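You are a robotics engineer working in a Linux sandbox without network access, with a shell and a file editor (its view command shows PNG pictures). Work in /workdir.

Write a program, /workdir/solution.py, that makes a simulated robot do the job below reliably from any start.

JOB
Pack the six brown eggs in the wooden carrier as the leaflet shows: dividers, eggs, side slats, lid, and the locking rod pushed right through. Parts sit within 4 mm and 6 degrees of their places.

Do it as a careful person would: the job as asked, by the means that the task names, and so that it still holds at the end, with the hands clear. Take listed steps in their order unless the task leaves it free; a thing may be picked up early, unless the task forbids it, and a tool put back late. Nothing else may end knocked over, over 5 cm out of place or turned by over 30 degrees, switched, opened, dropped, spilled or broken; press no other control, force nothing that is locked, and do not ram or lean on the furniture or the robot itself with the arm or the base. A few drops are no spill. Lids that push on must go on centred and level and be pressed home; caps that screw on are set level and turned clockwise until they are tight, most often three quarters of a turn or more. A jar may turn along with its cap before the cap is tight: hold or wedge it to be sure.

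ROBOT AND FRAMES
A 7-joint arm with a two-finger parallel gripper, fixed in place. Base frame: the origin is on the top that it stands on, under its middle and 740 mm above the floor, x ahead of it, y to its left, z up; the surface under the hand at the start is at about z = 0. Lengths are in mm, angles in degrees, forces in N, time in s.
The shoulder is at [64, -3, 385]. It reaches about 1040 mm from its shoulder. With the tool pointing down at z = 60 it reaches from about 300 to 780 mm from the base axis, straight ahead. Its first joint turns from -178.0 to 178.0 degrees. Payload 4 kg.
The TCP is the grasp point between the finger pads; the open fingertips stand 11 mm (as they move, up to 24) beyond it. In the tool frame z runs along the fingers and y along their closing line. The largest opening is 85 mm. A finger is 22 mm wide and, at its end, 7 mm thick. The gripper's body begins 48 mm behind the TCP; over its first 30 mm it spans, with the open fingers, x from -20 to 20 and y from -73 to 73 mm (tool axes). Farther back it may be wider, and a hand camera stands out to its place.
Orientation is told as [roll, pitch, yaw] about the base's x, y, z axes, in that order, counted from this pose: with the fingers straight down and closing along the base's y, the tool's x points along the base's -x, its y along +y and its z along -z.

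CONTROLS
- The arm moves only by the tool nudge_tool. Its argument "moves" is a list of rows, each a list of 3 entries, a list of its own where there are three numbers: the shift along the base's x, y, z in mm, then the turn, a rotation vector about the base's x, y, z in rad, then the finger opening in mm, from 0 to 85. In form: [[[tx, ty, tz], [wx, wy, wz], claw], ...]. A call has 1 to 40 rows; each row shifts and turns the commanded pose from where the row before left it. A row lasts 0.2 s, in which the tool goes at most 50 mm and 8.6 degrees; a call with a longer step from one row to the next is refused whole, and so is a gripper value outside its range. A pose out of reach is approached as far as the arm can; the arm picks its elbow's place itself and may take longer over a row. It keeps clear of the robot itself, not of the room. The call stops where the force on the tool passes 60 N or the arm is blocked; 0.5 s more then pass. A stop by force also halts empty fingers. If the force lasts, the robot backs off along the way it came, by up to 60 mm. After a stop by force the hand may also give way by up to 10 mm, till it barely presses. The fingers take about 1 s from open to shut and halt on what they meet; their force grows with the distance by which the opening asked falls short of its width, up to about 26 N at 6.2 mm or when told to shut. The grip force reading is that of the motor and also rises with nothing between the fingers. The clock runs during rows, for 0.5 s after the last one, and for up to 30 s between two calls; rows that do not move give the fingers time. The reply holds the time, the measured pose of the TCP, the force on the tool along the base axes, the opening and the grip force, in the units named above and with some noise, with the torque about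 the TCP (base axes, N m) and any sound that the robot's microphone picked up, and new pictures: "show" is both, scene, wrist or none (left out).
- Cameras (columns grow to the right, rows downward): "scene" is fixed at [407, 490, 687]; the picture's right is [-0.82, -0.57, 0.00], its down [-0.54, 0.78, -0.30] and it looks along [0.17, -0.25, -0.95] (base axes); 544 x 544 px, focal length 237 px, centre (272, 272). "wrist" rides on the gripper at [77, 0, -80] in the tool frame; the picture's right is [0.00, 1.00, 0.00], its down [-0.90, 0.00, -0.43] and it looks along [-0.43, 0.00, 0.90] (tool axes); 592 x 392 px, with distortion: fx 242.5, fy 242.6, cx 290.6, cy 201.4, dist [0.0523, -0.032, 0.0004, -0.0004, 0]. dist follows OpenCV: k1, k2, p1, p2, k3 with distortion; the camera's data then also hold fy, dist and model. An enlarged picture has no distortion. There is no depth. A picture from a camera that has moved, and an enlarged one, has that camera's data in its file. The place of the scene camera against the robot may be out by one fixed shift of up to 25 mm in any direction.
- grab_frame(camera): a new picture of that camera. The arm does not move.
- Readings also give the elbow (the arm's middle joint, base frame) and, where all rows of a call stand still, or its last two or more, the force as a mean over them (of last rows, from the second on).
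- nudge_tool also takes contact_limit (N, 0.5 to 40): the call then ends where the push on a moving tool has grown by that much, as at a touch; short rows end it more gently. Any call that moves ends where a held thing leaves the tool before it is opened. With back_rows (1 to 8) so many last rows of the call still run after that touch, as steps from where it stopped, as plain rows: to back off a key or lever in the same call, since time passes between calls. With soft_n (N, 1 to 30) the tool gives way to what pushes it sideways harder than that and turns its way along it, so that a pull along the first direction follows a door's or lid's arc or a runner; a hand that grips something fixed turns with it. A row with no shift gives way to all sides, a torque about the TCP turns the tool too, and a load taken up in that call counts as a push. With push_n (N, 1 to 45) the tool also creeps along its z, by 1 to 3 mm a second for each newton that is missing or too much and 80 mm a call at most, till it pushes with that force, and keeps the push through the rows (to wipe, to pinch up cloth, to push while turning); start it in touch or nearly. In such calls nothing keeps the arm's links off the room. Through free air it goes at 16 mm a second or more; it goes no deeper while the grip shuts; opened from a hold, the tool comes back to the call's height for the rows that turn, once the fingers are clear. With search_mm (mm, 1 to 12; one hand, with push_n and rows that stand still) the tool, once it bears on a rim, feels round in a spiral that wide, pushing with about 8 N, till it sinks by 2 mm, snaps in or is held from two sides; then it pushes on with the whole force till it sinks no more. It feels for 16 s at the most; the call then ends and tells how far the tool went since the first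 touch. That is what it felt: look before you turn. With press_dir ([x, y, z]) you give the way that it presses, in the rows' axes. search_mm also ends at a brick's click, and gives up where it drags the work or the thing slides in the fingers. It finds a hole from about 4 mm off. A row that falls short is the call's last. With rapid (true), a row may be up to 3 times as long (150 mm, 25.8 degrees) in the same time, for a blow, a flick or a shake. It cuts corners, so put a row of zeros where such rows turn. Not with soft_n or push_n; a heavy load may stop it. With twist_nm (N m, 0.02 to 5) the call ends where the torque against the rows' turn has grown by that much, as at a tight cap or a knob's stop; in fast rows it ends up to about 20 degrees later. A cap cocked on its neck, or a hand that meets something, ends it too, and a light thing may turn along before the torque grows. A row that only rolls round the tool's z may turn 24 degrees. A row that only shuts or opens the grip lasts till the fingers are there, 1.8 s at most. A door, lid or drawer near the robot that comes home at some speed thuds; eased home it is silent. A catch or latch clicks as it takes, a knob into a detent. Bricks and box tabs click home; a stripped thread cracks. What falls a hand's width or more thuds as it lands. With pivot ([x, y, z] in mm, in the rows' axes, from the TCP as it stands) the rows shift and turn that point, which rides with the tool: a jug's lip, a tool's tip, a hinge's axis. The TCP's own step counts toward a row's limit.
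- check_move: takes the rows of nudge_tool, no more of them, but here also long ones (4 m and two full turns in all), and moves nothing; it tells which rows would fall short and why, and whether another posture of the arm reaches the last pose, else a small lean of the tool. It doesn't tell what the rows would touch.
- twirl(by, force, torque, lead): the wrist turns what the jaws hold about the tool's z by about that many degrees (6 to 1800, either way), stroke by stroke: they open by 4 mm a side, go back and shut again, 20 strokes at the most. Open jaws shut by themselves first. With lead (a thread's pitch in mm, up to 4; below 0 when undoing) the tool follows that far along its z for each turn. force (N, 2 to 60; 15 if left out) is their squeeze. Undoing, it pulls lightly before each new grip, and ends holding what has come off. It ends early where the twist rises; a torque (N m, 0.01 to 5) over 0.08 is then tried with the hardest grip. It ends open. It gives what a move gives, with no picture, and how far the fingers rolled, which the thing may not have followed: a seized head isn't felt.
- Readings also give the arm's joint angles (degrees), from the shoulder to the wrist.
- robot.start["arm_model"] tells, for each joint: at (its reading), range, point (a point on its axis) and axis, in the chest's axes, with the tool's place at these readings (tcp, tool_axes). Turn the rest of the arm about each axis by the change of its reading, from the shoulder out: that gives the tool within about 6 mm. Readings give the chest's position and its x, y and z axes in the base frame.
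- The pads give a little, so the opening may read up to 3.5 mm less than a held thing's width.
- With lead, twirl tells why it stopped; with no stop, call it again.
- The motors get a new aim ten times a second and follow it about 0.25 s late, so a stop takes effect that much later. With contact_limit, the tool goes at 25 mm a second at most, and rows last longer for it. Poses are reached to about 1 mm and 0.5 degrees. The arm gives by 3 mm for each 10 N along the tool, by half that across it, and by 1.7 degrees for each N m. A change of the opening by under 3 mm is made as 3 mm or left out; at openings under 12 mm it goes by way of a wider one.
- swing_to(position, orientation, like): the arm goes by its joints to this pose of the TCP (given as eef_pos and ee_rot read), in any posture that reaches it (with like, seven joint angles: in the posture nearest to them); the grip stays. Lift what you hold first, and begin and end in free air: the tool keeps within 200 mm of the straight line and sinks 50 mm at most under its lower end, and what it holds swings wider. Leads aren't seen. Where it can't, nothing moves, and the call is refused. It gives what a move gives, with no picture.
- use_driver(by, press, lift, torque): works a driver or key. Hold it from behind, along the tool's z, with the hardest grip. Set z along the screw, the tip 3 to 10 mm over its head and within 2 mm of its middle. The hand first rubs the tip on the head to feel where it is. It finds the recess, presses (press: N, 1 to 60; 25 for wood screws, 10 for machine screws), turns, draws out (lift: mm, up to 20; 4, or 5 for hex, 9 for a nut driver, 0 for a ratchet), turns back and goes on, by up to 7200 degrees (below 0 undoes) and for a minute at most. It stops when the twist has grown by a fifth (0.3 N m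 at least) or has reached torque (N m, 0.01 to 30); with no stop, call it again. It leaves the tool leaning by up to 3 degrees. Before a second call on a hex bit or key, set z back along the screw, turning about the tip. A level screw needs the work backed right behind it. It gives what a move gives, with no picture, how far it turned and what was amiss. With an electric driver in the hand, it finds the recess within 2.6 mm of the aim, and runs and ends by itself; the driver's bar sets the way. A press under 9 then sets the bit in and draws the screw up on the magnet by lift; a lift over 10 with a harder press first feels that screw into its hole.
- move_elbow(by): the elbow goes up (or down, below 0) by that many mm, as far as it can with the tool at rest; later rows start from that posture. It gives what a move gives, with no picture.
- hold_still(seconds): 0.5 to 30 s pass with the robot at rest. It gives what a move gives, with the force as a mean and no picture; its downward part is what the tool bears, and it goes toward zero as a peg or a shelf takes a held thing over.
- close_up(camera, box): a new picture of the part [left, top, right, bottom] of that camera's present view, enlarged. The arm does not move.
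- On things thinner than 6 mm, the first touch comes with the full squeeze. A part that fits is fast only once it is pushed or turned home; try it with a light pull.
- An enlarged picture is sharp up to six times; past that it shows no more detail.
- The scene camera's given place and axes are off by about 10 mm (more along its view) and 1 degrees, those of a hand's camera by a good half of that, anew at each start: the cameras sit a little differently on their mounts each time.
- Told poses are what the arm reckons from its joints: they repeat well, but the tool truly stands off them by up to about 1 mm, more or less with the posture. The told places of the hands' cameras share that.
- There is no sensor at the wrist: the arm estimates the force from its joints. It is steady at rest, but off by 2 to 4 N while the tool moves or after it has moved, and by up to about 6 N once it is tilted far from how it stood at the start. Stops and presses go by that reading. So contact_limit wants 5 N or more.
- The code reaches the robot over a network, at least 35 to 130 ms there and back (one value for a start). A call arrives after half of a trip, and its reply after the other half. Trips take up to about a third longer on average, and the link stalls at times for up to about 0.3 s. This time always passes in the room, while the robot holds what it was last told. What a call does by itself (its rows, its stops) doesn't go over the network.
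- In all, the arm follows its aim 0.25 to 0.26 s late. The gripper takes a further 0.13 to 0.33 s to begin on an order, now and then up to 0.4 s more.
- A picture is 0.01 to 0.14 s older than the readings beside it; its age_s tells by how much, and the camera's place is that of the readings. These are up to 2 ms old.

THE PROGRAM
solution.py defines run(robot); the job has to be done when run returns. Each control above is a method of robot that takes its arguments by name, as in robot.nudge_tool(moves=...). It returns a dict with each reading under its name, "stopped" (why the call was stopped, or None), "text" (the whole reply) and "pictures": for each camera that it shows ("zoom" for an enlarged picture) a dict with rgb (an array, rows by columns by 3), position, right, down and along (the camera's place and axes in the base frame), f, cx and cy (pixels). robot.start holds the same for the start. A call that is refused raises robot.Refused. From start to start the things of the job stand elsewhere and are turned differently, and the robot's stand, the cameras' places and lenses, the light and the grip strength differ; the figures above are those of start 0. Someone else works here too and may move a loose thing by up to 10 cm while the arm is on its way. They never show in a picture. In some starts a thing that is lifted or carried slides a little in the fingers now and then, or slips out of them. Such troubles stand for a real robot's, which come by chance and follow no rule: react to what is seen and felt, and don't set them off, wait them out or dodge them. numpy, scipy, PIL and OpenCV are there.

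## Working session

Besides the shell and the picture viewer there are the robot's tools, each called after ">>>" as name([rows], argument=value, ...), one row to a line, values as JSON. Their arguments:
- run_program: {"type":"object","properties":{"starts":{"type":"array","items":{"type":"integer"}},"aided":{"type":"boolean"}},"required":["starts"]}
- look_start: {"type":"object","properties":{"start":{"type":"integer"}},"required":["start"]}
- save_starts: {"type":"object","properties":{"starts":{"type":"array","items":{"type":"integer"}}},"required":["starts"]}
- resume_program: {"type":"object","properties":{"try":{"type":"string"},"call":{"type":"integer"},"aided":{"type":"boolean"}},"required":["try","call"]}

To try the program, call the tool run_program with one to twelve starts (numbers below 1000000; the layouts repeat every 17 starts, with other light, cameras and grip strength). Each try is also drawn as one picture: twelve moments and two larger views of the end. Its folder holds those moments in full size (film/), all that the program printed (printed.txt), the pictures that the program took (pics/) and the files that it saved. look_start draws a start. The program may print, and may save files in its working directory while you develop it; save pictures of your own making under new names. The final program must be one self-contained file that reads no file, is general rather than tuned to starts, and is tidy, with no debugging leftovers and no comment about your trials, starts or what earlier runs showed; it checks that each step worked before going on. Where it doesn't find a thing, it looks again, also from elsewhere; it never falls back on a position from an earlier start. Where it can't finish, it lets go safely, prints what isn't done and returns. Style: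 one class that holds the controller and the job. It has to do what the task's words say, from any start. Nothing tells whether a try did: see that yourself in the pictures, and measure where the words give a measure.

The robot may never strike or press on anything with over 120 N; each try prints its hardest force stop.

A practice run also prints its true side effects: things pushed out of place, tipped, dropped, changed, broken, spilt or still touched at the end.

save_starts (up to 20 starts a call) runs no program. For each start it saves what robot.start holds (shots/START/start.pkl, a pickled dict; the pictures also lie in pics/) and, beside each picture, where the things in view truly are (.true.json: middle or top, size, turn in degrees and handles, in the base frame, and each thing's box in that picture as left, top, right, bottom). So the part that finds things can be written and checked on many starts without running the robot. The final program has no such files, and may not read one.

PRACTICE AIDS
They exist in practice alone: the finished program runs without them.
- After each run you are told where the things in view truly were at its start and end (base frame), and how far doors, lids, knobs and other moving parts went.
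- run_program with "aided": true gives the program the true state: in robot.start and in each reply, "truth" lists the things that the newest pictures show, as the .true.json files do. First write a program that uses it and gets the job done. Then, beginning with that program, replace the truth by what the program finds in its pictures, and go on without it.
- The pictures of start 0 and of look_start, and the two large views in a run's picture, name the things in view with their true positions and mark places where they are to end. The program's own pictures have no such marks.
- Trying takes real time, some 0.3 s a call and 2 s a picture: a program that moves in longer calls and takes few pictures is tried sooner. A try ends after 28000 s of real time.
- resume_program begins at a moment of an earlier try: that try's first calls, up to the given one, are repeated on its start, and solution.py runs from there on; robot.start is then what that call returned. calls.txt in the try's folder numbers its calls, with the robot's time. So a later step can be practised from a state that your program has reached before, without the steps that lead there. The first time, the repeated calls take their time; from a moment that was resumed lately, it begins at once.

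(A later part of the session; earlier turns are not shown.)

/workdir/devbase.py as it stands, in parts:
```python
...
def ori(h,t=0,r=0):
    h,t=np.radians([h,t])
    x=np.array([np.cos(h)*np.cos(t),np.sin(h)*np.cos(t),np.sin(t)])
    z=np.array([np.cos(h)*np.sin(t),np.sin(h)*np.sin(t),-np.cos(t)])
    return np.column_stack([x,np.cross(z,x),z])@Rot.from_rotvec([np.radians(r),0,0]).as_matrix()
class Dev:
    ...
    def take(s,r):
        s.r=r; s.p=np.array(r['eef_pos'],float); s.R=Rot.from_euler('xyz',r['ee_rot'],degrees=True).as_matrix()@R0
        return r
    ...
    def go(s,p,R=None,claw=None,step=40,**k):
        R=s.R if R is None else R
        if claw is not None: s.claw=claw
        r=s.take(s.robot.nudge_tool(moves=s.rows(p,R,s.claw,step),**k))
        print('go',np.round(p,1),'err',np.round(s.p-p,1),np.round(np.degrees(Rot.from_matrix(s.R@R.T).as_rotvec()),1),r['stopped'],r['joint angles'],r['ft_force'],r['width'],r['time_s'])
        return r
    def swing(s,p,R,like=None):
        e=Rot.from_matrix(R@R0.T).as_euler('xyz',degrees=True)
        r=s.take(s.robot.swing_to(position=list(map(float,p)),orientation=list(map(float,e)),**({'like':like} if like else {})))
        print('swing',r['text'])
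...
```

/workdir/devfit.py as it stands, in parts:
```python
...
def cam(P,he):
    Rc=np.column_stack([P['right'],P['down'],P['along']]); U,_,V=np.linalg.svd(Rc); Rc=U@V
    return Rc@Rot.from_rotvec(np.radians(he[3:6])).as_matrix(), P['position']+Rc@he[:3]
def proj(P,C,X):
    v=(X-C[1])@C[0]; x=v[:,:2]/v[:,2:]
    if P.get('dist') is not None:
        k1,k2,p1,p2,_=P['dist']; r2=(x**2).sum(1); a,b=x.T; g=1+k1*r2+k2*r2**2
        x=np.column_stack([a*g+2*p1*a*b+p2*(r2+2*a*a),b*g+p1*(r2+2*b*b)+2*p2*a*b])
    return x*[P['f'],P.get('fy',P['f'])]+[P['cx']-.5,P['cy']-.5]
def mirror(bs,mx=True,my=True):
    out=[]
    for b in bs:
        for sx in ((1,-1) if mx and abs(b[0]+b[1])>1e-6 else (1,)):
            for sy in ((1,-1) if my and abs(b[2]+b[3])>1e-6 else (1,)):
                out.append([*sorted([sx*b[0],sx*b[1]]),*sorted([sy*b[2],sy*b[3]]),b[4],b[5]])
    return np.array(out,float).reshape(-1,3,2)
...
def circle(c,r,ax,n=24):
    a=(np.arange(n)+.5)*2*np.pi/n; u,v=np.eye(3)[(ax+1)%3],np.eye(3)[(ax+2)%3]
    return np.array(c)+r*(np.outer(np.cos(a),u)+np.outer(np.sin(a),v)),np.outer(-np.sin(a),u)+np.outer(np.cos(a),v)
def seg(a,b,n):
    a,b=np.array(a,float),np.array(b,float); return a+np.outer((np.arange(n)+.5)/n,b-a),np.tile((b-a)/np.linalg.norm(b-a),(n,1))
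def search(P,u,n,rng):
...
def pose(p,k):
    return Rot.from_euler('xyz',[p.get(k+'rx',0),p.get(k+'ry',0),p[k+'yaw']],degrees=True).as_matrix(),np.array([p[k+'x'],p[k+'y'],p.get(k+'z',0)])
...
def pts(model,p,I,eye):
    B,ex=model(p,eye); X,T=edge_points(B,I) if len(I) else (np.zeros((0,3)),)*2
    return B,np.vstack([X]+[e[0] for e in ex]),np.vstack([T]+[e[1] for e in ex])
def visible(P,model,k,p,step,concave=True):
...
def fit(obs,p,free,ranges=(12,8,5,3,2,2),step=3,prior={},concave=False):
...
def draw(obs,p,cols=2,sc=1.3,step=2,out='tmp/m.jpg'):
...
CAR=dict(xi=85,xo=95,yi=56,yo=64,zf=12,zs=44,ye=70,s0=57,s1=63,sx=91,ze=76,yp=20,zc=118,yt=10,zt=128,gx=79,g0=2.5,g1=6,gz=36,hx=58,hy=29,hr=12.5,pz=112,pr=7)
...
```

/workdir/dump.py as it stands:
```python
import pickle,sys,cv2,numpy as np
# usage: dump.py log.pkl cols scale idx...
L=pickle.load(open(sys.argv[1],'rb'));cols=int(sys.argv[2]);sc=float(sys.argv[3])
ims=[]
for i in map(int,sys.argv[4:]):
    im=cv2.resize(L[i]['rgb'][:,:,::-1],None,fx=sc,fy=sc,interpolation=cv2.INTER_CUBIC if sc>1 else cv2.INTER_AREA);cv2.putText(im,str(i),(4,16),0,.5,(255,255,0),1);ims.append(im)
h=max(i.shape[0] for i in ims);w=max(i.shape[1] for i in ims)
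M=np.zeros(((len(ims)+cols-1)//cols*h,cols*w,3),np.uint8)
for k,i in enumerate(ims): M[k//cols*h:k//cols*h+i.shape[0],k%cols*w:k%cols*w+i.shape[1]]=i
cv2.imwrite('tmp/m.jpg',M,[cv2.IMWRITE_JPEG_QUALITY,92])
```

View /workdir/tmp/m.jpg

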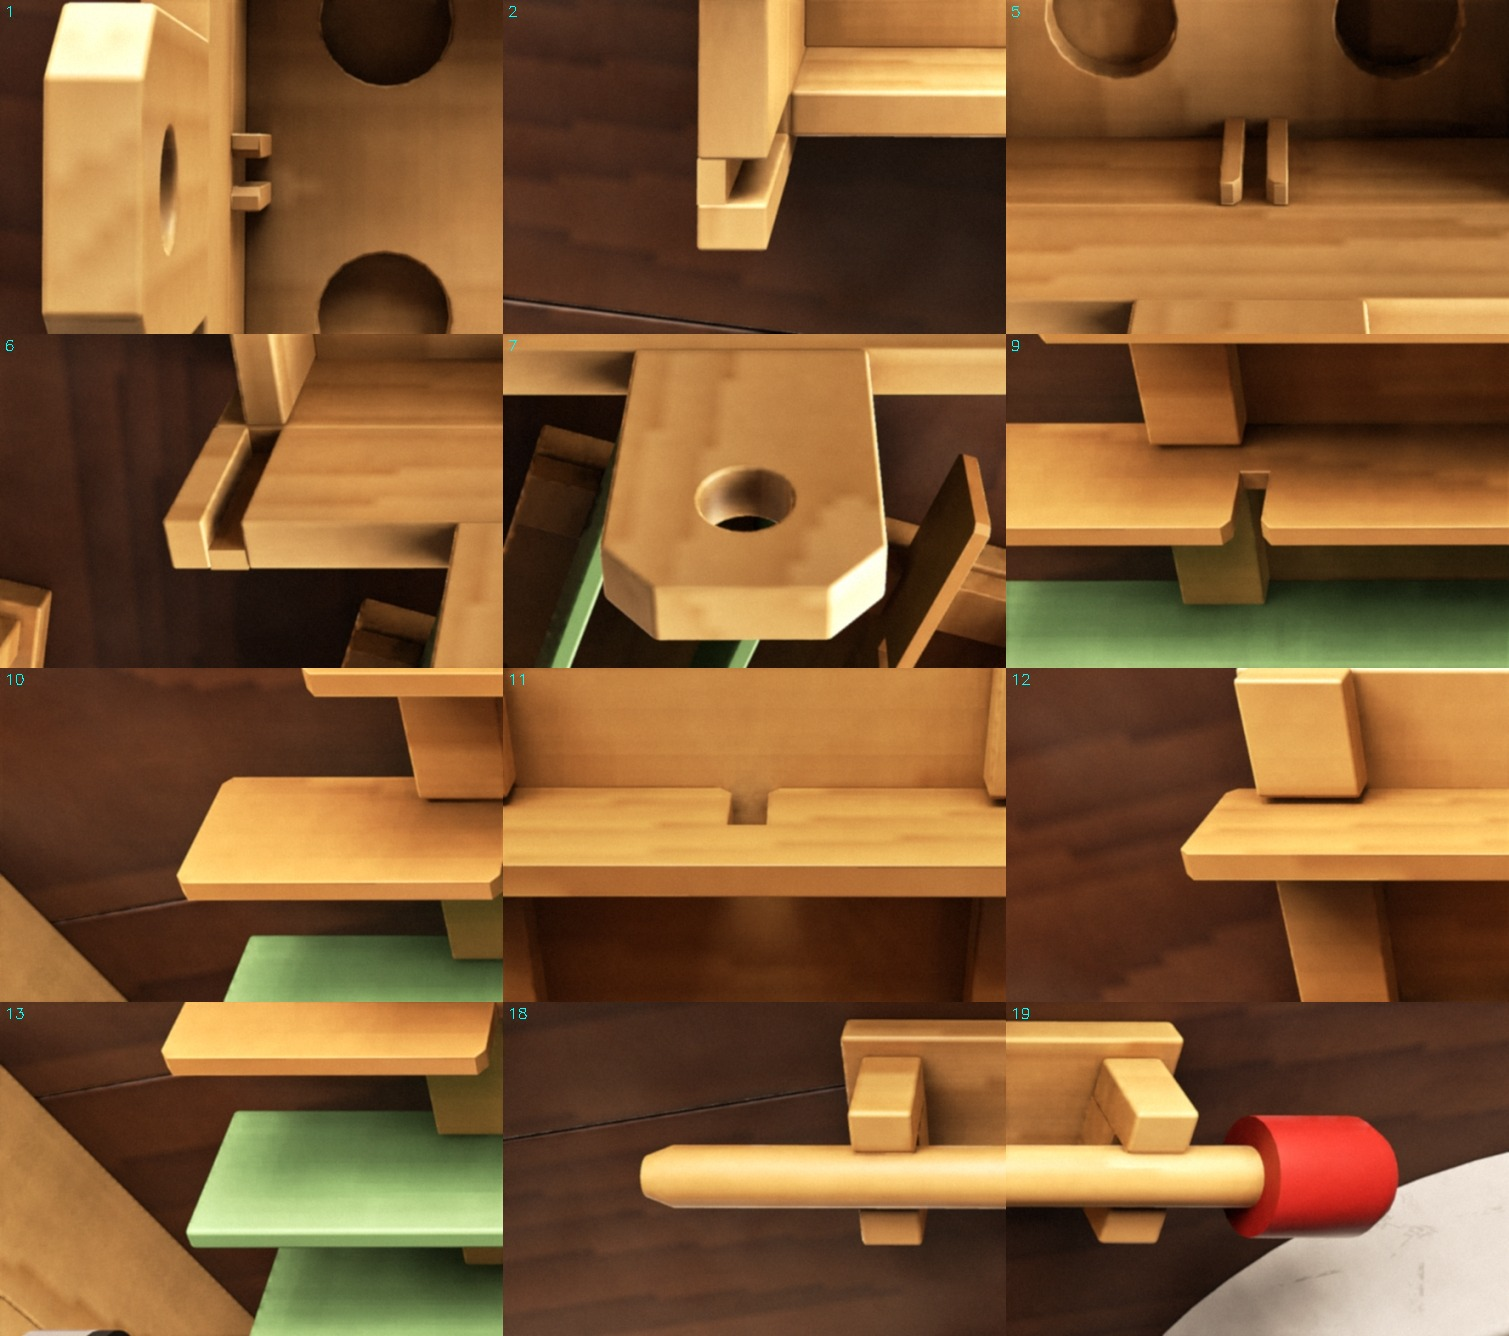

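```bash
cd /workdir && cat devbase.py > solution.py; cat >> solution.py <<'E'
def run(robot):
    d=Dev(robot)
    rng=np.random.default_rng(0)
    d.go([d.p[0],d.p[1],380])
    like=[0,20,0,90,0,60,0]
    out=[]
    for p,R in [([500,50,200],ori(50,0)),([480.4,80.6,200.3],ori(-40.2,20.3))]:
        d.swing(p,R,like=like)
        p=np.array(p,float);p0=p.copy();R00=R.copy()
        log=[(p.copy(),R.copy(),d.p,d.R,'swing')]
        def step(v,w,tag,**k):
            nonlocal p,R
            p=p+v;R=Rot.from_rotvec(w).as_matrix()@R
            d.take(robot.nudge_tool(moves=[[list(map(float,v)),list(map(float,w)),85]],**k))
            log.append((p.copy(),R.copy(),d.p,d.R,tag))
        for s in [1]*22+[-1]*22: step(np.ones(3)*.1*s,np.zeros(3),'lin')
        for s in [1]*22+[-1]*22: step(np.zeros(3),np.ones(3)*np.radians(.06)*s,'rot')
        for i in range(80):
            tp=p0+rng.uniform(-3,3,3);tR=Rot.from_rotvec(np.radians(rng.uniform(-1.5,1.5,3))).as_matrix()@R00
            step(tp-p,Rot.from_matrix(tR@R.T).as_rotvec(),'rnd' if i<60 else 'cl',**({} if i<60 else {'contact_limit':10}))
        for s in ([-1]*6+[1]*6)*2: step(np.array([0,0,s*1.]),np.zeros(3),'z')
        out.append(log)
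    pickle.dump(out,open('q.pkl','wb'))
    print(' \n'*1500)
E
cat >> devfit.py <<'E'
def plate(L,t,h,notch=(),up=True,nw=2.5,nd=14):
    xs=[-L]+[a for n in notch for a in(n-nw,n+nw)]+[L]
    if not notch: return np.array([[[-L,L],[-t,t],[0,h]]],float)
    z=(h-nd,h) if up else (0,nd); zb=(0,h-nd) if up else (nd,h)
    return np.array([[[-L,L],[-t,t],zb]]+[[[a,b],[-t,t],z] for a,b in zip(xs[::2],xs[1::2])],float)
def longd(p,eye=None): return plate(p['lL'],p['lt'],p['lh'],(-p['ln'],p['ln']),True,p['lnw'],p['lnd']),[]
def shortd(p,eye=None): return plate(p['sL'],p['lt'],p['lh'],(0,),False,p['snw'],p['snd']),[]
def slat(p,eye=None): return plate(p['tL'],p['tt'],p['th']),[]
def lid(p,eye=None):
    g=p.get
    return mirror([[-g('dn'),g('dn'),-g('dw'),g('dw'),0,g('dt')],[-g('dL'),g('dL'),g('dw'),g('dW'),0,g('dt')],[-g('kx'),g('kx'),-g('ky'),g('ky'),g('dt'),g('kz')]]),[]
def rod(p,eye):
    g=p.get;ex=[]
    for r,a,b in((g('rr'),g('k1')+8,g('r1')),(g('kr'),g('k0'),g('k1'))):
        D=np.hypot(*eye[1:]);ph=np.arctan2(eye[2],eye[1]);da=np.arccos(r/D)
        for s in(1,-1):
            o=[r*np.cos(ph+s*da),r*np.sin(ph+s*da)];ex.append(seg([a,*o],[b,*o],40 if r<8 else 10))
    for x,r in((g('k1'),g('kr')),(115,g('tr')),(g('ke'),g('er'))): ex.append(circle([x,0,0],r,0))
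    return np.zeros((0,3,2)),ex
def egg(p,eye):
    g=p.get;t=np.linspace(.35,np.pi-.12,40)
    z=-g('eh')*np.cos(t);rf=lambda t:g('ea')*np.sin(t)*(1+g('ek')*np.cos(t)+g('em')*np.cos(t)**2);r=rf(t)
    dr=(rf(t+1e-4)-r)/1e-4/(g('eh')*np.sin(t));D=np.hypot(*eye[:2]);ph=np.arctan2(eye[1],eye[0])
    c=np.clip((r+dr*(eye[2]-z))/D,-.999,.999);ex=[]
    for s in(1,-1):
        a=ph+s*np.arccos(c);X=np.column_stack([r*np.cos(a),r*np.sin(a),z]);N=np.column_stack([np.cos(a),np.sin(a),-dr]);T=np.cross(N,eye-X);T/=np.linalg.norm(T,axis=1)[:,None]
        T[np.abs(c)>.99]*=1e-3;ex.append((X,T))
    return np.zeros((0,3,2)),ex
E
cat > f2.py <<'E'
from devfit import *
L=pickle.load(open('runs/003_start3/log.pkl','rb'));M=pickle.load(open('runs/004_start3/log.pkl','rb'))
for i,P in enumerate(L): P['grp']='a%d'%i
p=pickle.load(open('tmp/p1.pkl','rb'))
def V(obs): 
    f=sorted({f"v{P['grp']}_{j}" for P,_,_ in obs for j in range(6)});return f,{k:(.3 if k[-1] in'012' else .05) for k in f}
obs=[(L[i],carrier,'c') for i in(2,4,6,8,10,12)]+[(M[i],carrier,'c') for i in range(8)]
p.update(g0=2.5,g1=6.5)
f,pr=V(obs);fit(obs,p,f,ranges=(5,3),prior=pr,step=2);fit(obs,p,f+[k for k in CAR if k not in('xo','ye','zt')],ranges=(3,2),prior=pr,step=1.5);print('CAR',{k:round(p[k],2) for k in CAR})
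PL=dict(lL=84.5,lt=2,lh=28,ln=29,lnw=2.5,lnd=14,sL=55,snw=2.5,snd=14,tL=90,tt=2.5,th=31);p.update(PL)
obs=[];fr=[]
for k,m,o in(('P0',slat,80),('P1',slat,40),('P2',longd,0),('P3',shortd,-40),('P4',shortd,-80)):
    p.update({k+'x':378-o*np.sin(np.radians(32)),k+'y':-115.6+o*np.cos(np.radians(32)),k+'z':10,k+'yaw':32.1});fr+=[k+'x',k+'y',k+'yaw',k+'z']
    obs+=[(P,m,k) for P in L[15:19]+M[8:17]]
fit(obs,p,fr,ranges=(8,5));f,pr=V(obs);fit(obs,p,f+fr+list(PL),ranges=(4,3),prior=pr);print('PL',{k:round(p[k],2) for k in list(PL)+fr})
D=dict(dn=84.5,dw=21,dt=6,dL=100,dW=70,kx=8,ky=35,kz=30);p.update(D,Dx=656,Dy=355,Dyaw=44)
obs=[(P,lid,'D') for P in L[22:26]];fit(obs,p,['Dx','Dy','Dyaw'],ranges=(8,5));fit(obs,p,['Dx','Dy','Dyaw','Dz']+list(D),ranges=(4,3,2));print('LID',{k:round(p[k],2) for k in list(D)+['Dx','Dy','Dyaw','Dz']})
D=dict(rr=6,kr=12,k0=-112,k1=-91,ke=-115,r1=109,tr=3.5,er=9);p.update(D,Rx=232,Ry=15.4,Ryaw=34,Rz=28)
obs=[(P,rod,'R') for P in L[19:22]+M[17:20]];fr=['Rx','Ry','Ryaw','Rz','Rry'];fit(obs,p,fr,ranges=(8,5));fit(obs,p,fr+['rr','kr','k1','ke','tr','er'],ranges=(8,5,4,3));print('ROD',{k:round(p[k],2) for k in list(D)+fr});o1=obs[-2:]
D=dict(eh=28,ea=21.4,ek=.12,em=0);p.update(D);obs=[];fr=[]
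for i,(x,y) in enumerate([(685,176),(735,232),(786,287),(740,126),(791,181),(841,236)]):
    k='E%d'%i;p.update({k+'x':x,k+'y':y-.7,k+'z':37,k+'yaw':0});fr+=[k+'x',k+'y',k+'z'];obs+=[(P,egg,k) for P in L[26:30]]
S=pickle.load(open('runs/002_start3/out.pkl','rb'));S={k:dict(v['pictures']['zoom'],cam='scene') for k,v in S.items()}
so=[(S['car'],carrier,'c'),(S['egg'],carrier,'c'),(S['egg'],lid,'D'),(S['rack'],slat,'P0'),(S['rack'],longd,'P2')]
best=[]
for a in range(-16,17,2):
  for b in range(-16,17,2):
    q=dict(p,s0=a,s1=b);q2=dict(p);
    C=cam(S['car'],np.array([a,b,0,0,0,0]));R,t=pose(p,'c')
    if not best: I,eye,ok,u,n=visible(dict(S['car'],cam='wrist'),carrier,'c',p,4,False);X=pts(carrier,p,I,eye)[1][ok]@R.T+t
    best.append((np.minimum(search(S['car'],proj(S['car'],C,X),n,2)[1],40).mean(),a,b))
print('BEST',max(best))
pickle.dump((p,obs,fr,S,max(best)),open('tmp/p2.pkl','wb'))
fit(obs,p,fr,ranges=(5,3));fit(obs,p,fr+['ea','ek','em'],ranges=(3,2));print('EGG',{k:round(p[k],2) for k in list(D)+fr})
pickle.dump(p,open('tmp/p3.pkl','wb'))
draw(o1+[o for o in obs if o[0] is L[26]]+[(M[5],carrier,'c')],p,sc=1)
E
time python3 f2.py | grep '^[A-Z]'
```

```text
CAR {'xi': 85.01, 'xo': 95, 'yi': 56.49, 'yo': 63.81, 'zf': 12.19, 'zs': 41.02, 'ye': 70, 's0': 56.93, 's1': 62.93, 'sx': 90.81, 'ze': 72.33, 'yp': 19.99, 'zc': 120.09, 'yt': 11.58, 'zt': 128, 'gx': 80.1, 'g0': 2.35, 'g1': 6.6, 'gz': 40.02, 'hx': 57.83, 'hy': 28.82, 'hr': 12.42, 'pz': 110.55, 'pr': 6.69}
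PL {'lL': 85.13, 'lt': 1.94, 'lh': 28.2, 'ln': 29.25, 'lnw': 2.57, 'lnd': 14.29, 'sL': 55.61, 'snw': 2.58, 'snd': 14.18, 'tL': 90.96, 'tt': 1.87, 'th': 31.75, 'P0x': 333.24, 'P0y': -45.96, 'P0yaw': 32.59, 'P0z': 9.29, 'P1x': 355.12, 'P1y': -80.03, 'P1yaw': 32.62, 'P1z': 8.81, 'P2x': 376.98, 'P2y': -113.97, 'P2yaw': 32.65, 'P2z': 8.53, 'P3x': 398.63, 'P3y': -148.0, 'P3yaw': 32.64, 'P3z': 8.14, 'P4x': 420.38, 'P4y': -181.78, 'P4yaw': 32.63, 'P4z': 7.35}
LID {'dn': 84.2, 'dw': 21.24, 'dt': 5.56, 'dL': 99.83, 'dW': 70.06, 'kx': 8.03, 'ky': 34.41, 'kz': 27.8, 'Dx': 656.65, 'Dy': 355.29, 'Dyaw': 44.14, 'Dz': 1.63}
ROD {'rr': 6.09, 'kr': 12.05, 'k0': -112, 'k1': -90.88, 'ke': -114.07, 'r1': 109, 'tr': 3.96, 'er': 10.16, 'Rx': 231.78, 'Ry': 15.63, 'Ryaw': 34.48, 'Rz': 27.77, 'Rry': -0.03}
BEST (np.float32(10.519079), 12, 0)
EGG {'eh': 28, 'ea': 20.76, 'ek': 0.11, 'em': 0.02, 'E0x': 684.66, 'E0y': 175.22, 'E0z': 35.79, 'E1x': 735.1, 'E1y': 230.67, 'E1z': 35.82, 'E2x': 785.57, 'E2y': 286.11, 'E2z': 36.52, 'E3x': 740.32, 'E3y': 124.73, 'E3z': 35.67, 'E4x': 790.71, 'E4y': 180.23, 'E4z': 36.12, 'E5x': 841.0, 'E5y': 235.61, 'E5z': 36.55}
real	0m25.379s
user	0m34.049s
sys	0m0.386s
```

>>> run_program(starts=[3], aided=true)

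```text
start 3: the program ran to its end; ended at 323 s after 387 calls; force stops 0; side effects: none; picture: runs/005_start3/film.png
truly, at the start (base frame, mm): egg carrier middle [507.0, 86.0, 64.0], turned 52.0 degrees; long divider middle [378.0, -115.0, 24.0], turned 32.0 degrees; short divider middle [421.0, -183.0, 24.0], turned 32.0 degrees; side slat middle [357.0, -81.0, 26.0], turned 32.0 degrees; short divider middle [400.0, -149.0, 24.0], turned 32.0 degrees; side slat middle [335.0, -48.0, 26.0], turned 32.0 degrees; brown egg middle [685.0, 176.0, 37.0], turned 48.0 degrees; brown egg middle [735.0, 232.0, 37.0], turned 48.0 degrees; brown egg middle [786.0, 287.0, 37.0], turned 48.0 degrees; brown egg middle [740.0, 126.0, 37.0], turned 48.0 degrees; brown egg middle [791.0, 181.0, 37.0], turned 48.0 degrees; brown egg middle [841.0, 236.0, 37.0], turned 48.0 degrees; carrier lid middle [656.0, 356.0, 15.0], turned 44.0 degrees; locking rod middle [232.0, 16.0, 28.0], turned -56.0 degrees; slotted board middle [378.0, -115.0, 9.0], turned 32.0 degrees; egg board middle [762.0, 206.0, 7.0], turned 48.0 degrees
truly, at the end (base frame, mm): egg carrier middle [507.0, 86.0, 64.0], turned 52.0 degrees; long divider middle [378.0, -115.0, 24.0], turned 32.0 degrees; short divider middle [421.0, -183.0, 24.0], turned 32.0 degrees; side slat middle [357.0, -81.0, 26.0], turned 32.0 degrees; short divider middle [400.0, -149.0, 24.0], turned 32.0 degrees; side slat middle [335.0, -48.0, 26.0], turned 32.0 degrees; brown egg middle [685.0, 176.0, 37.0], turned 48.0 degrees; brown egg middle [735.0, 232.0, 37.0], turned 48.0 degrees; brown egg middle [786.0, 287.0, 37.0], turned 48.0 degrees; brown egg middle [740.0, 126.0, 37.0], turned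 48.0 degrees; brown egg middle [791.0, 181.0, 37.0], turned 48.0 degrees; brown egg middle [841.0, 236.0, 37.0], turned 48.0 degrees; carrier lid middle [656.0, 356.0, 15.0], turned 44.0 degrees; locking rod middle [232.0, 16.0, 28.0], turned -56.0 degrees; slotted board middle [378.0, -115.0, 9.0], turned 32.0 degrees; rod rest middle [230.0, 16.0, 15.0], turned 34.0 degrees
```

```bash
cd /workdir; cat > q1.py <<'E'
import pickle,numpy as np
from scipy.spatial.transform import Rotation as Rot
np.set_printoptions(linewidth=250,suppress=True,precision=2)
R0=np.diag([-1.,1,-1])
for log in pickle.load(open('runs/005_start3/q.pkl','rb')):
    pc=np.array([l[0] for l in log]);pm=np.array([l[2] for l in log]);tag=np.array([l[4] for l in log])
    Rb=log[0][1]
    rv=lambda R:np.degrees(Rot.from_matrix(R@Rb.T).as_rotvec())
    wc=np.array([rv(l[1]) for l in log]);wm=np.array([rv(l[3]) for l in log])
    print('start',pc[0],pm[0],wm[0])
    for i in range(1,89):
        if tag[i]=='lin' and np.abs(pm[i]-pm[i-1]).max()>.4: print('lin',pc[i],pm[i])
        if tag[i]=='rot' and np.abs(wm[i]-wm[i-1]).max()>.2: print('rot',wc[i,0].round(2),wm[i],Rot.from_matrix(log[i][3]@R0.T).as_euler('xyz',degrees=True),pm[i])
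    for t in('rnd','cl','z'):
        k=tag==t;e=pm[k]-pc[k];c=np.exp(2j*np.pi*pm[k]).mean(0)
        print(t,'pos err',e.mean(0),e.std(0),'gridness',abs(c),np.angle(c)/2/np.pi,'rot',(wm-wc)[k].mean(0),(wm-wc)[k].std(0))
    k=np.where((tag=='rnd')|(tag=='cl'))[0]
    for ax in range(3):
        r=[(np.std(pm[k,ax]-np.round(pc[k,ax]+o)),o) for o in np.arange(-.5,.5,.05)];print(ax,np.round(min(r),2),end='; ')
    print()
    for name,f in dict(eul=lambda R:Rot.from_matrix(R@R0.T).as_euler('xyz',degrees=True),rv0=lambda R:np.degrees(Rot.from_matrix(R@R0.T).as_rotvec()),rv=lambda R:np.degrees(Rot.from_matrix(R).as_rotvec()),loc=rv).items():
        v=np.array([f(log[i][3]) for i in k]);st=np.arange(.25,1,.002)
        g=np.abs(np.exp(2j*np.pi*v[:,:,None]/st).mean(0));print(name,g.max(1),st[g.argmax(1)])
E
python3 q1.py
```

```text
start [500.  50. 200.] [499.6  50.1 199.5] [0.21 0.09 0.  ]
lin [500.3  50.3 200.3] [499.8  49.9 200.8]
lin [500.5  50.5 200.5] [500.5  50.5 200.3]
lin [500.9  50.9 200.9] [500.8  51.2 200.8]
lin [501.3  51.3 201.3] [501.4  51.2 201.5]
lin [501.7  51.7 201.7] [501.6  52.4 202.1]
lin [502.1  52.1 202.1] [502.3  52.  202. ]
lin [501.7  51.7 201.7] [501.8  52.1 202.1]
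lin [501.4  51.4 201.4] [501.7  51.  201.8]
lin [501.1  51.1 201.1] [501.   51.1 201.2]
lin [500.6  50.6 200.6] [500.9  50.1 200.1]
lin [500.3  50.3 200.3] [499.8  50.1 200.1]
rot 0.36 [0.26 0.31 0.5 ] [  -0.4    0.  -129.5] [500.1  50.3 200.1]
rot 0.6 [0.73 0.56 0.4 ] [  -0.9    0.2 -129.6] [500.   50.  199.7]
rot 0.84 [0.7  0.85 0.9 ] [  -1.1    0.  -129.1] [500.2  50.2 199.8]
rot 1.14 [1.17 1.11 1.  ] [  -1.6    0.2 -129. ] [500.   50.5 200.1]
rot 1.32 [1.17 1.11 1.5 ] [  -1.6    0.2 -128.5] [500.   50.5 200.2]
rot 1.14 [1.17 1.11 0.9 ] [  -1.6    0.2 -129.1] [499.8  49.8 199.9]
rot 0.78 [0.7  0.85 0.9 ] [  -1.1    0.  -129.1] [500.1  49.8 199.7]
rot 0.54 [0.68 0.35 0.4 ] [  -0.7    0.3 -129.6] [499.7  49.9 199.7]
rot 0.3 [0.18 0.37 0.4 ] [  -0.4   -0.1 -129.6] [500.   50.2 199.8]
rot 0.06 [ 0.08 -0.06 -0.1 ] [   0.     0.1 -130.1] [499.6  50.2 199.7]
rnd pos err [-0.05  0.12 -0.13] [0.31 0.34 0.35] gridness [0.06 0.06 0.18] [0.4  0.43 0.  ] rot [ 0.01 -0.02 -0.02] [0.14 0.15 0.13]
cl pos err [-0.05 -0.   -0.08] [0.39 0.3  0.28] gridness [0.18 0.25 0.14] [-0.4  -0.48  0.31] rot [ 0.02 -0.03 -0.01] [0.13 0.16 0.12]
z pos err [-0.13  0.04 -0.22] [0.22 0.15 0.42] gridness [0.3  0.62 0.5 ] [ 0.31 -0.33  0.05] rot [-0.2  -0.13  0.07] [0. 0. 0.]
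0 [ 0.39 -0.15]; 1 [0.4 0.2]; 2 [0.39 0.45]; 
eul [0.14 0.16 0.3 ] [0.69 0.31 0.47]
rv0 [0.19 0.21 0.3 ] [0.27 1.   0.47]
rv [0.22 0.24 0.3 ] [0.31 0.29 0.37]
loc [0.21 0.19 0.31] [0.86 0.54 0.47]
start [480.4  80.6 200.3] [480.2  80.1 200.7] [ 0.06  0.21 -0.13]
lin [480.6  80.8 200.5] [480.5  81.2 200.8]
lin [481.3  81.5 201.2] [481.3  80.9 201.6]
lin [481.5  81.7 201.4] [481.7  82.2 201.6]
lin [482.3  82.5 202.2] [482.2  82.5 202.1]
lin [481.6  81.8 201.5] [481.6  81.9 201.6]
lin [481.2  81.4 201.1] [481.5  80.7 201.4]
lin [480.9  81.1 200.8] [481.1  80.9 200.9]
rot 0.3 [0.06 0.21 0.47] [  0.1  20.1 140.3] [479.8  80.3 199.8]
rot 0.42 [0.45 0.54 0.4 ] [  0.   19.6 140.2] [480.5  80.3 200.6]
rot 0.78 [0.7  0.85 0.8 ] [ -0.   19.2 140.6] [480.5  80.2 200.3]
rot 1.14 [1.09 1.17 1.23] [ -0.1  18.7 141. ] [480.9  80.6 200.8]
rot 0.9 [0.99 0.74 0.7 ] [ -0.3  19.1 140.4] [480.5  80.3 200.6]
rot 0.6 [0.5  0.75 0.67] [  0.1  19.4 140.5] [480.7  80.5 200.6]
rot 0.42 [0.39 0.32 0.13] [ -0.1  19.8 139.9] [480.4  80.7 200.5]
rot 0.06 [0.  0.  0.2] [  0.   20.3 140. ] [480.   80.6 199.7]
rnd pos err [-0.07  0.04  0.17] [0.29 0.31 0.29] gridness [0.12 0.11 0.12] [-0.15  0.03  0.45] rot [ 0.01 -0.01  0.02] [0.13 0.13 0.14]
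cl pos err [ 0.03 -0.12  0.34] [0.32 0.24 0.34] gridness [0.1  0.4  0.09] [-0.16 -0.16  0.4 ] rot [ 0.04 -0.06 -0.03] [0.13 0.11 0.11]
z pos err [0.06 0.07 0.3 ] [0.12 0.15 0.38] gridness [0.74 0.61 0.24] [ 0.41 -0.3   0.27] rot [-0.08 -0.19  0.04] [0. 0. 0.]
0 [ 0.39 -0.45]; 1 [ 0.37 -0.1 ]; 2 [ 0.38 -0.5 ]; 
eul [0.19 0.18 0.16] [0.93 0.88 0.27]
rv0 [0.17 0.15 0.14] [0.39 0.77 0.27]
rv [0.23 0.21 0.19] [0.26 0.37 0.63]
loc [0.13 0.21 0.32] [0.54 0.25 0.53]
```

View /workdir/tmp/m.jpg

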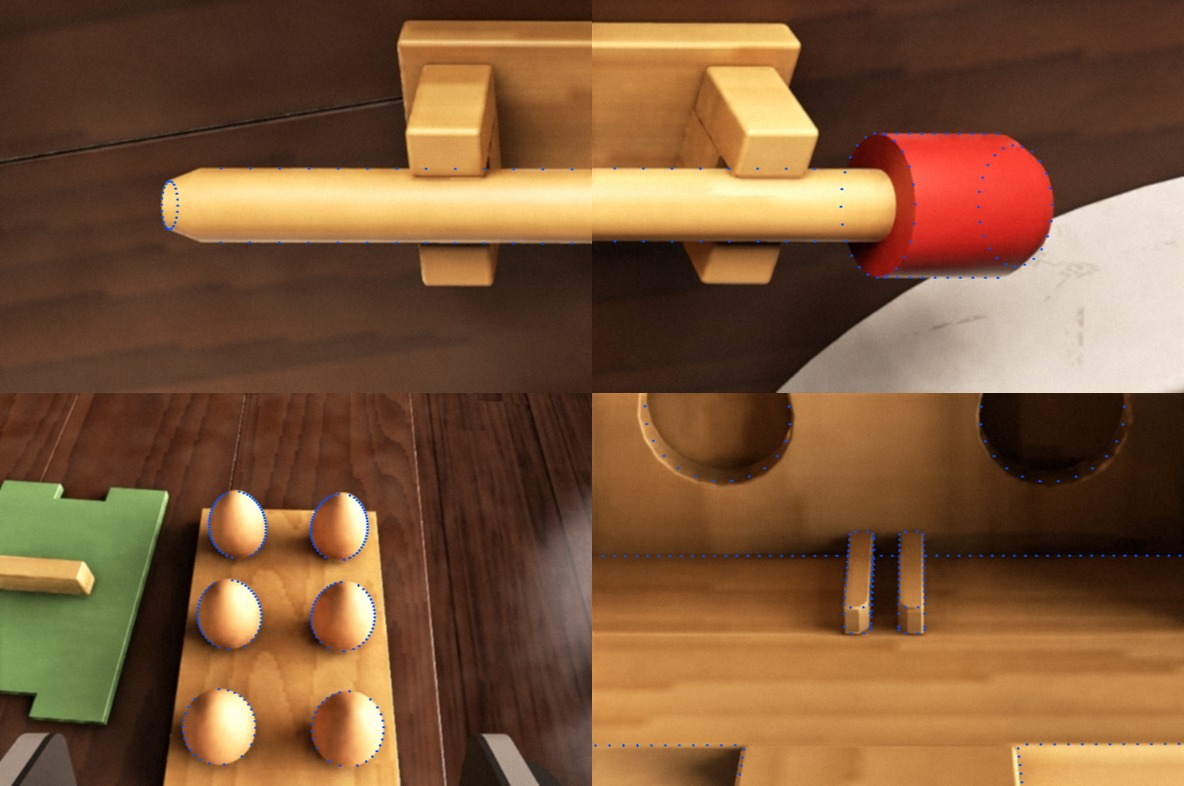

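```bash
cd /workdir
cat > q2.py <<'E'
import pickle,numpy as np
from scipy.spatial.transform import Rotation as Rot
np.set_printoptions(linewidth=250,suppress=True,precision=2)
for log in pickle.load(open('runs/005_start3/q.pkl','rb')):
    pm=np.array([l[2] for l in log]);pc=np.array([l[0] for l in log]);tag=np.array([l[4] for l in log]);Rb=log[0][1]
    wm=np.array([np.degrees(Rot.from_matrix(l[3]@Rb.T).as_rotvec()) for l in log])
    k=(tag=='rnd')|(tag=='cl')
    for name,v,lim,st in(('pos',pm[k],1.6,.04),('rot',wm[k],3.2,.08)):
        g=np.arange(-lim,lim,st);K=np.stack(np.meshgrid(g,g,g[g>-.2]),-1).reshape(-1,3);K=K[np.linalg.norm(K,axis=1)>lim/4]
        s=np.abs(np.exp(2j*np.pi*(v-v.mean(0))@K.T).mean(0))
        for _ in range(5):
            i=s.argmax();print(name,K[i],round(1/np.linalg.norm(K[i]),2),s[i].round(2));s[(np.linalg.norm(K-K[i],axis=1)<lim/5)|(np.linalg.norm(K+K[i],axis=1)<lim/5)]=0
    k=tag=='z';print((pm-pc)[k].T)
E
python3 q2.py
```

```text
pos [-0.64  1.56  1.2 ] 0.48 0.36
pos [ 1.56 -0.44  0.8 ] 0.55 0.36
pos [-0.4   0.28  0.6 ] 1.29 0.34
pos [ 0.96 -0.2   0.24] 0.99 0.34
pos [ 1.52 -0.88  0.08] 0.57 0.34
rot [-0.08  0.08  2.16] 0.46 0.35
rot [ 0.96 -2.32  1.12] 0.36 0.34
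rot [-0.88 -0.56  1.6 ] 0.52 0.34
rot [ 1.6  -2.16  0.  ] 0.37 0.33
rot [0.96 0.88 1.76] 0.46 0.33
[[ 0.1   0.2   0.2  -0.1   0.1   0.1   0.1  -0.1   0.1   0.1  -0.4  -0.2  -0.1  -0.1  -0.3  -0.3  -0.5  -0.1  -0.5  -0.5  -0.4  -0.2  -0.2  -0.1 ]
 [ 0.16  0.16  0.26  0.26  0.06  0.26  0.06  0.16  0.26  0.26 -0.14 -0.04 -0.04 -0.14 -0.04 -0.04 -0.14 -0.04  0.06 -0.14 -0.14  0.06 -0.04 -0.14]
 [-0.73 -0.63  0.37  0.07 -0.13 -0.03  0.17  0.07  0.07 -0.93 -0.73 -0.53 -0.73 -0.33  0.27  0.27 -0.03 -0.13  0.17  0.07 -0.93 -0.13  0.07 -0.93]]
pos [-0.4   1.48  0.68] 0.6 0.39
pos [-0.12 -1.08  0.88] 0.72 0.37
pos [-1.56  1.48  0.52] 0.45 0.36
pos [0.88 0.72 1.56] 0.52 0.35
pos [-0.04 -0.68  1.56] 0.59 0.35
rot [ 2.08 -0.32  0.08] 0.47 0.4
rot [-0.08 -0.56  3.04] 0.32 0.36
rot [0.   0.08 1.92] 0.52 0.36
rot [2.56 1.68 2.48] 0.25 0.35
rot [ 1.84 -1.28  1.84] 0.34 0.34
[[ 0.25  0.15  0.05 -0.05 -0.05  0.25  0.25 -0.05  0.15 -0.05  0.05  0.25  0.25  0.05  0.15  0.05  0.05 -0.05 -0.05 -0.15 -0.05  0.05 -0.05  0.05]
 [-0.03 -0.03  0.17  0.17 -0.13  0.17  0.27  0.17 -0.03  0.27  0.37  0.27  0.17  0.07 -0.23 -0.03 -0.03 -0.13 -0.13  0.07 -0.03  0.17  0.17 -0.03]
 [ 0.07 -0.13 -0.13  0.97  0.77  0.57 -0.33 -0.23 -0.13 -0.13 -0.13 -0.13  0.77  0.87  0.47  0.37  0.37  0.27  0.37  0.27  0.77  0.47  0.57  0.47]]
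```

```bash
cd /workdir && cat > q2.py <<'E'
import pickle,numpy as np
from scipy.spatial.transform import Rotation as Rot
np.set_printoptions(linewidth=250,suppress=True,precision=2)
for log in pickle.load(open('runs/005_start3/q.pkl','rb'))[:2]:
    pm=np.array([l[2] for l in log]);pc=np.array([l[0] for l in log]);tag=np.array([l[4] for l in log]);Rb=log[0][1]
    wm=np.array([np.degrees(Rot.from_matrix(l[3]@Rb.T).as_rotvec()) for l in log]);wc=np.array([np.degrees(Rot.from_matrix(l[1]@Rb.T).as_rotvec()) for l in log])
    k=np.where((tag=='rnd')|(tag=='cl'))[0]
    for name,m,c,st in(('pos',pm,pc,np.arange(.6,1.5,.01)),('rot',wm,wc,np.arange(.3,.8,.005))):
      for F in(np.eye(3),Rb):
        v=(m[k]-m[k-1])@F;g=np.cos(2*np.pi*v[:,:,None]/st).mean(0);e=(m-c)@F
        print(name,'dgrid',g.max(1),st[g.argmax(1)],'maxerr',np.abs(e[k]).max(0),'corr d',np.array([np.corrcoef(e[k,a],v[:,a])[0,1] for a in range(3)]),'auto',np.array([np.corrcoef(e[k,a],e[k-1,a])[0,1] for a in range(3)]))
o=k[np.argsort(wc[k,2])][20:60];print(wc[o,2]);print(wm[o,2])
E
python3 q2.py
```

```text
pos dgrid [0.16 0.19 0.13] [0.89 0.62 1.21] maxerr [0.88 0.8  1.29] corr d [0.11 0.03 0.27] auto [-0.22 -0.13  0.  ]
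pos dgrid [0.1  0.15 0.13] [0.63 0.63 1.21] maxerr [0.83 0.8  1.29] corr d [0.07 0.08 0.27] auto [-0.15 -0.2   0.  ]
rot dgrid [0.15 0.05 0.4 ] [0.51 0.53 0.48] maxerr [0.31 0.41 0.26] corr d [-0.32 -0.01 -0.17] auto [0.14 0.01 0.08]
rot dgrid [0.13 0.09 0.4 ] [0.52 0.43 0.48] maxerr [0.29 0.34 0.26] corr d [-0.16 -0.18 -0.17] auto [-0.02  0.16  0.08]
pos dgrid [0.17 0.18 0.1 ] [1.28 1.14 0.66] maxerr [0.73 0.79 0.86] corr d [-0.11  0.08  0.11] auto [ 0.08 -0.03  0.03]
pos dgrid [0.24 0.11 0.2 ] [0.61 1.04 1.36] maxerr [0.81 0.66 0.9 ] corr d [ 0.08 -0.16  0.13] auto [ 0.09  0.   -0.02]
rot dgrid [0.18 0.11 0.58] [0.49 0.32 0.48] maxerr [0.34 0.34 0.29] corr d [-0.29 -0.24 -0.01] auto [-0.05 -0.09 -0.02]
rot dgrid [0.09 0.14 0.08] [0.3  0.68 0.36] maxerr [0.39 0.29 0.3 ] corr d [-0.44 -0.13  0.09] auto [-0.04 -0.13 -0.  ]
[-0.72 -0.71 -0.7  -0.69 -0.68 -0.65 -0.63 -0.6  -0.59 -0.53 -0.5  -0.41 -0.4  -0.37 -0.36 -0.3  -0.29 -0.28 -0.27 -0.27 -0.25 -0.23 -0.13 -0.12 -0.12 -0.11 -0.07  0.01  0.03  0.07  0.07  0.22  0.26  0.32  0.43  0.46  0.48  0.49  0.5   0.53]
[-0.83 -0.7  -0.45 -0.81 -0.56 -0.69 -0.68 -0.49 -0.79 -0.26 -0.35 -0.38 -0.22 -0.44 -0.34 -0.22 -0.35 -0.29 -0.39 -0.22 -0.37 -0.33 -0.16 -0.18 -0.37  0.09 -0.15  0.13 -0.03  0.17  0.13  0.26  0.17  0.35  0.22  0.66  0.67  0.54  0.4   0.69]
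```

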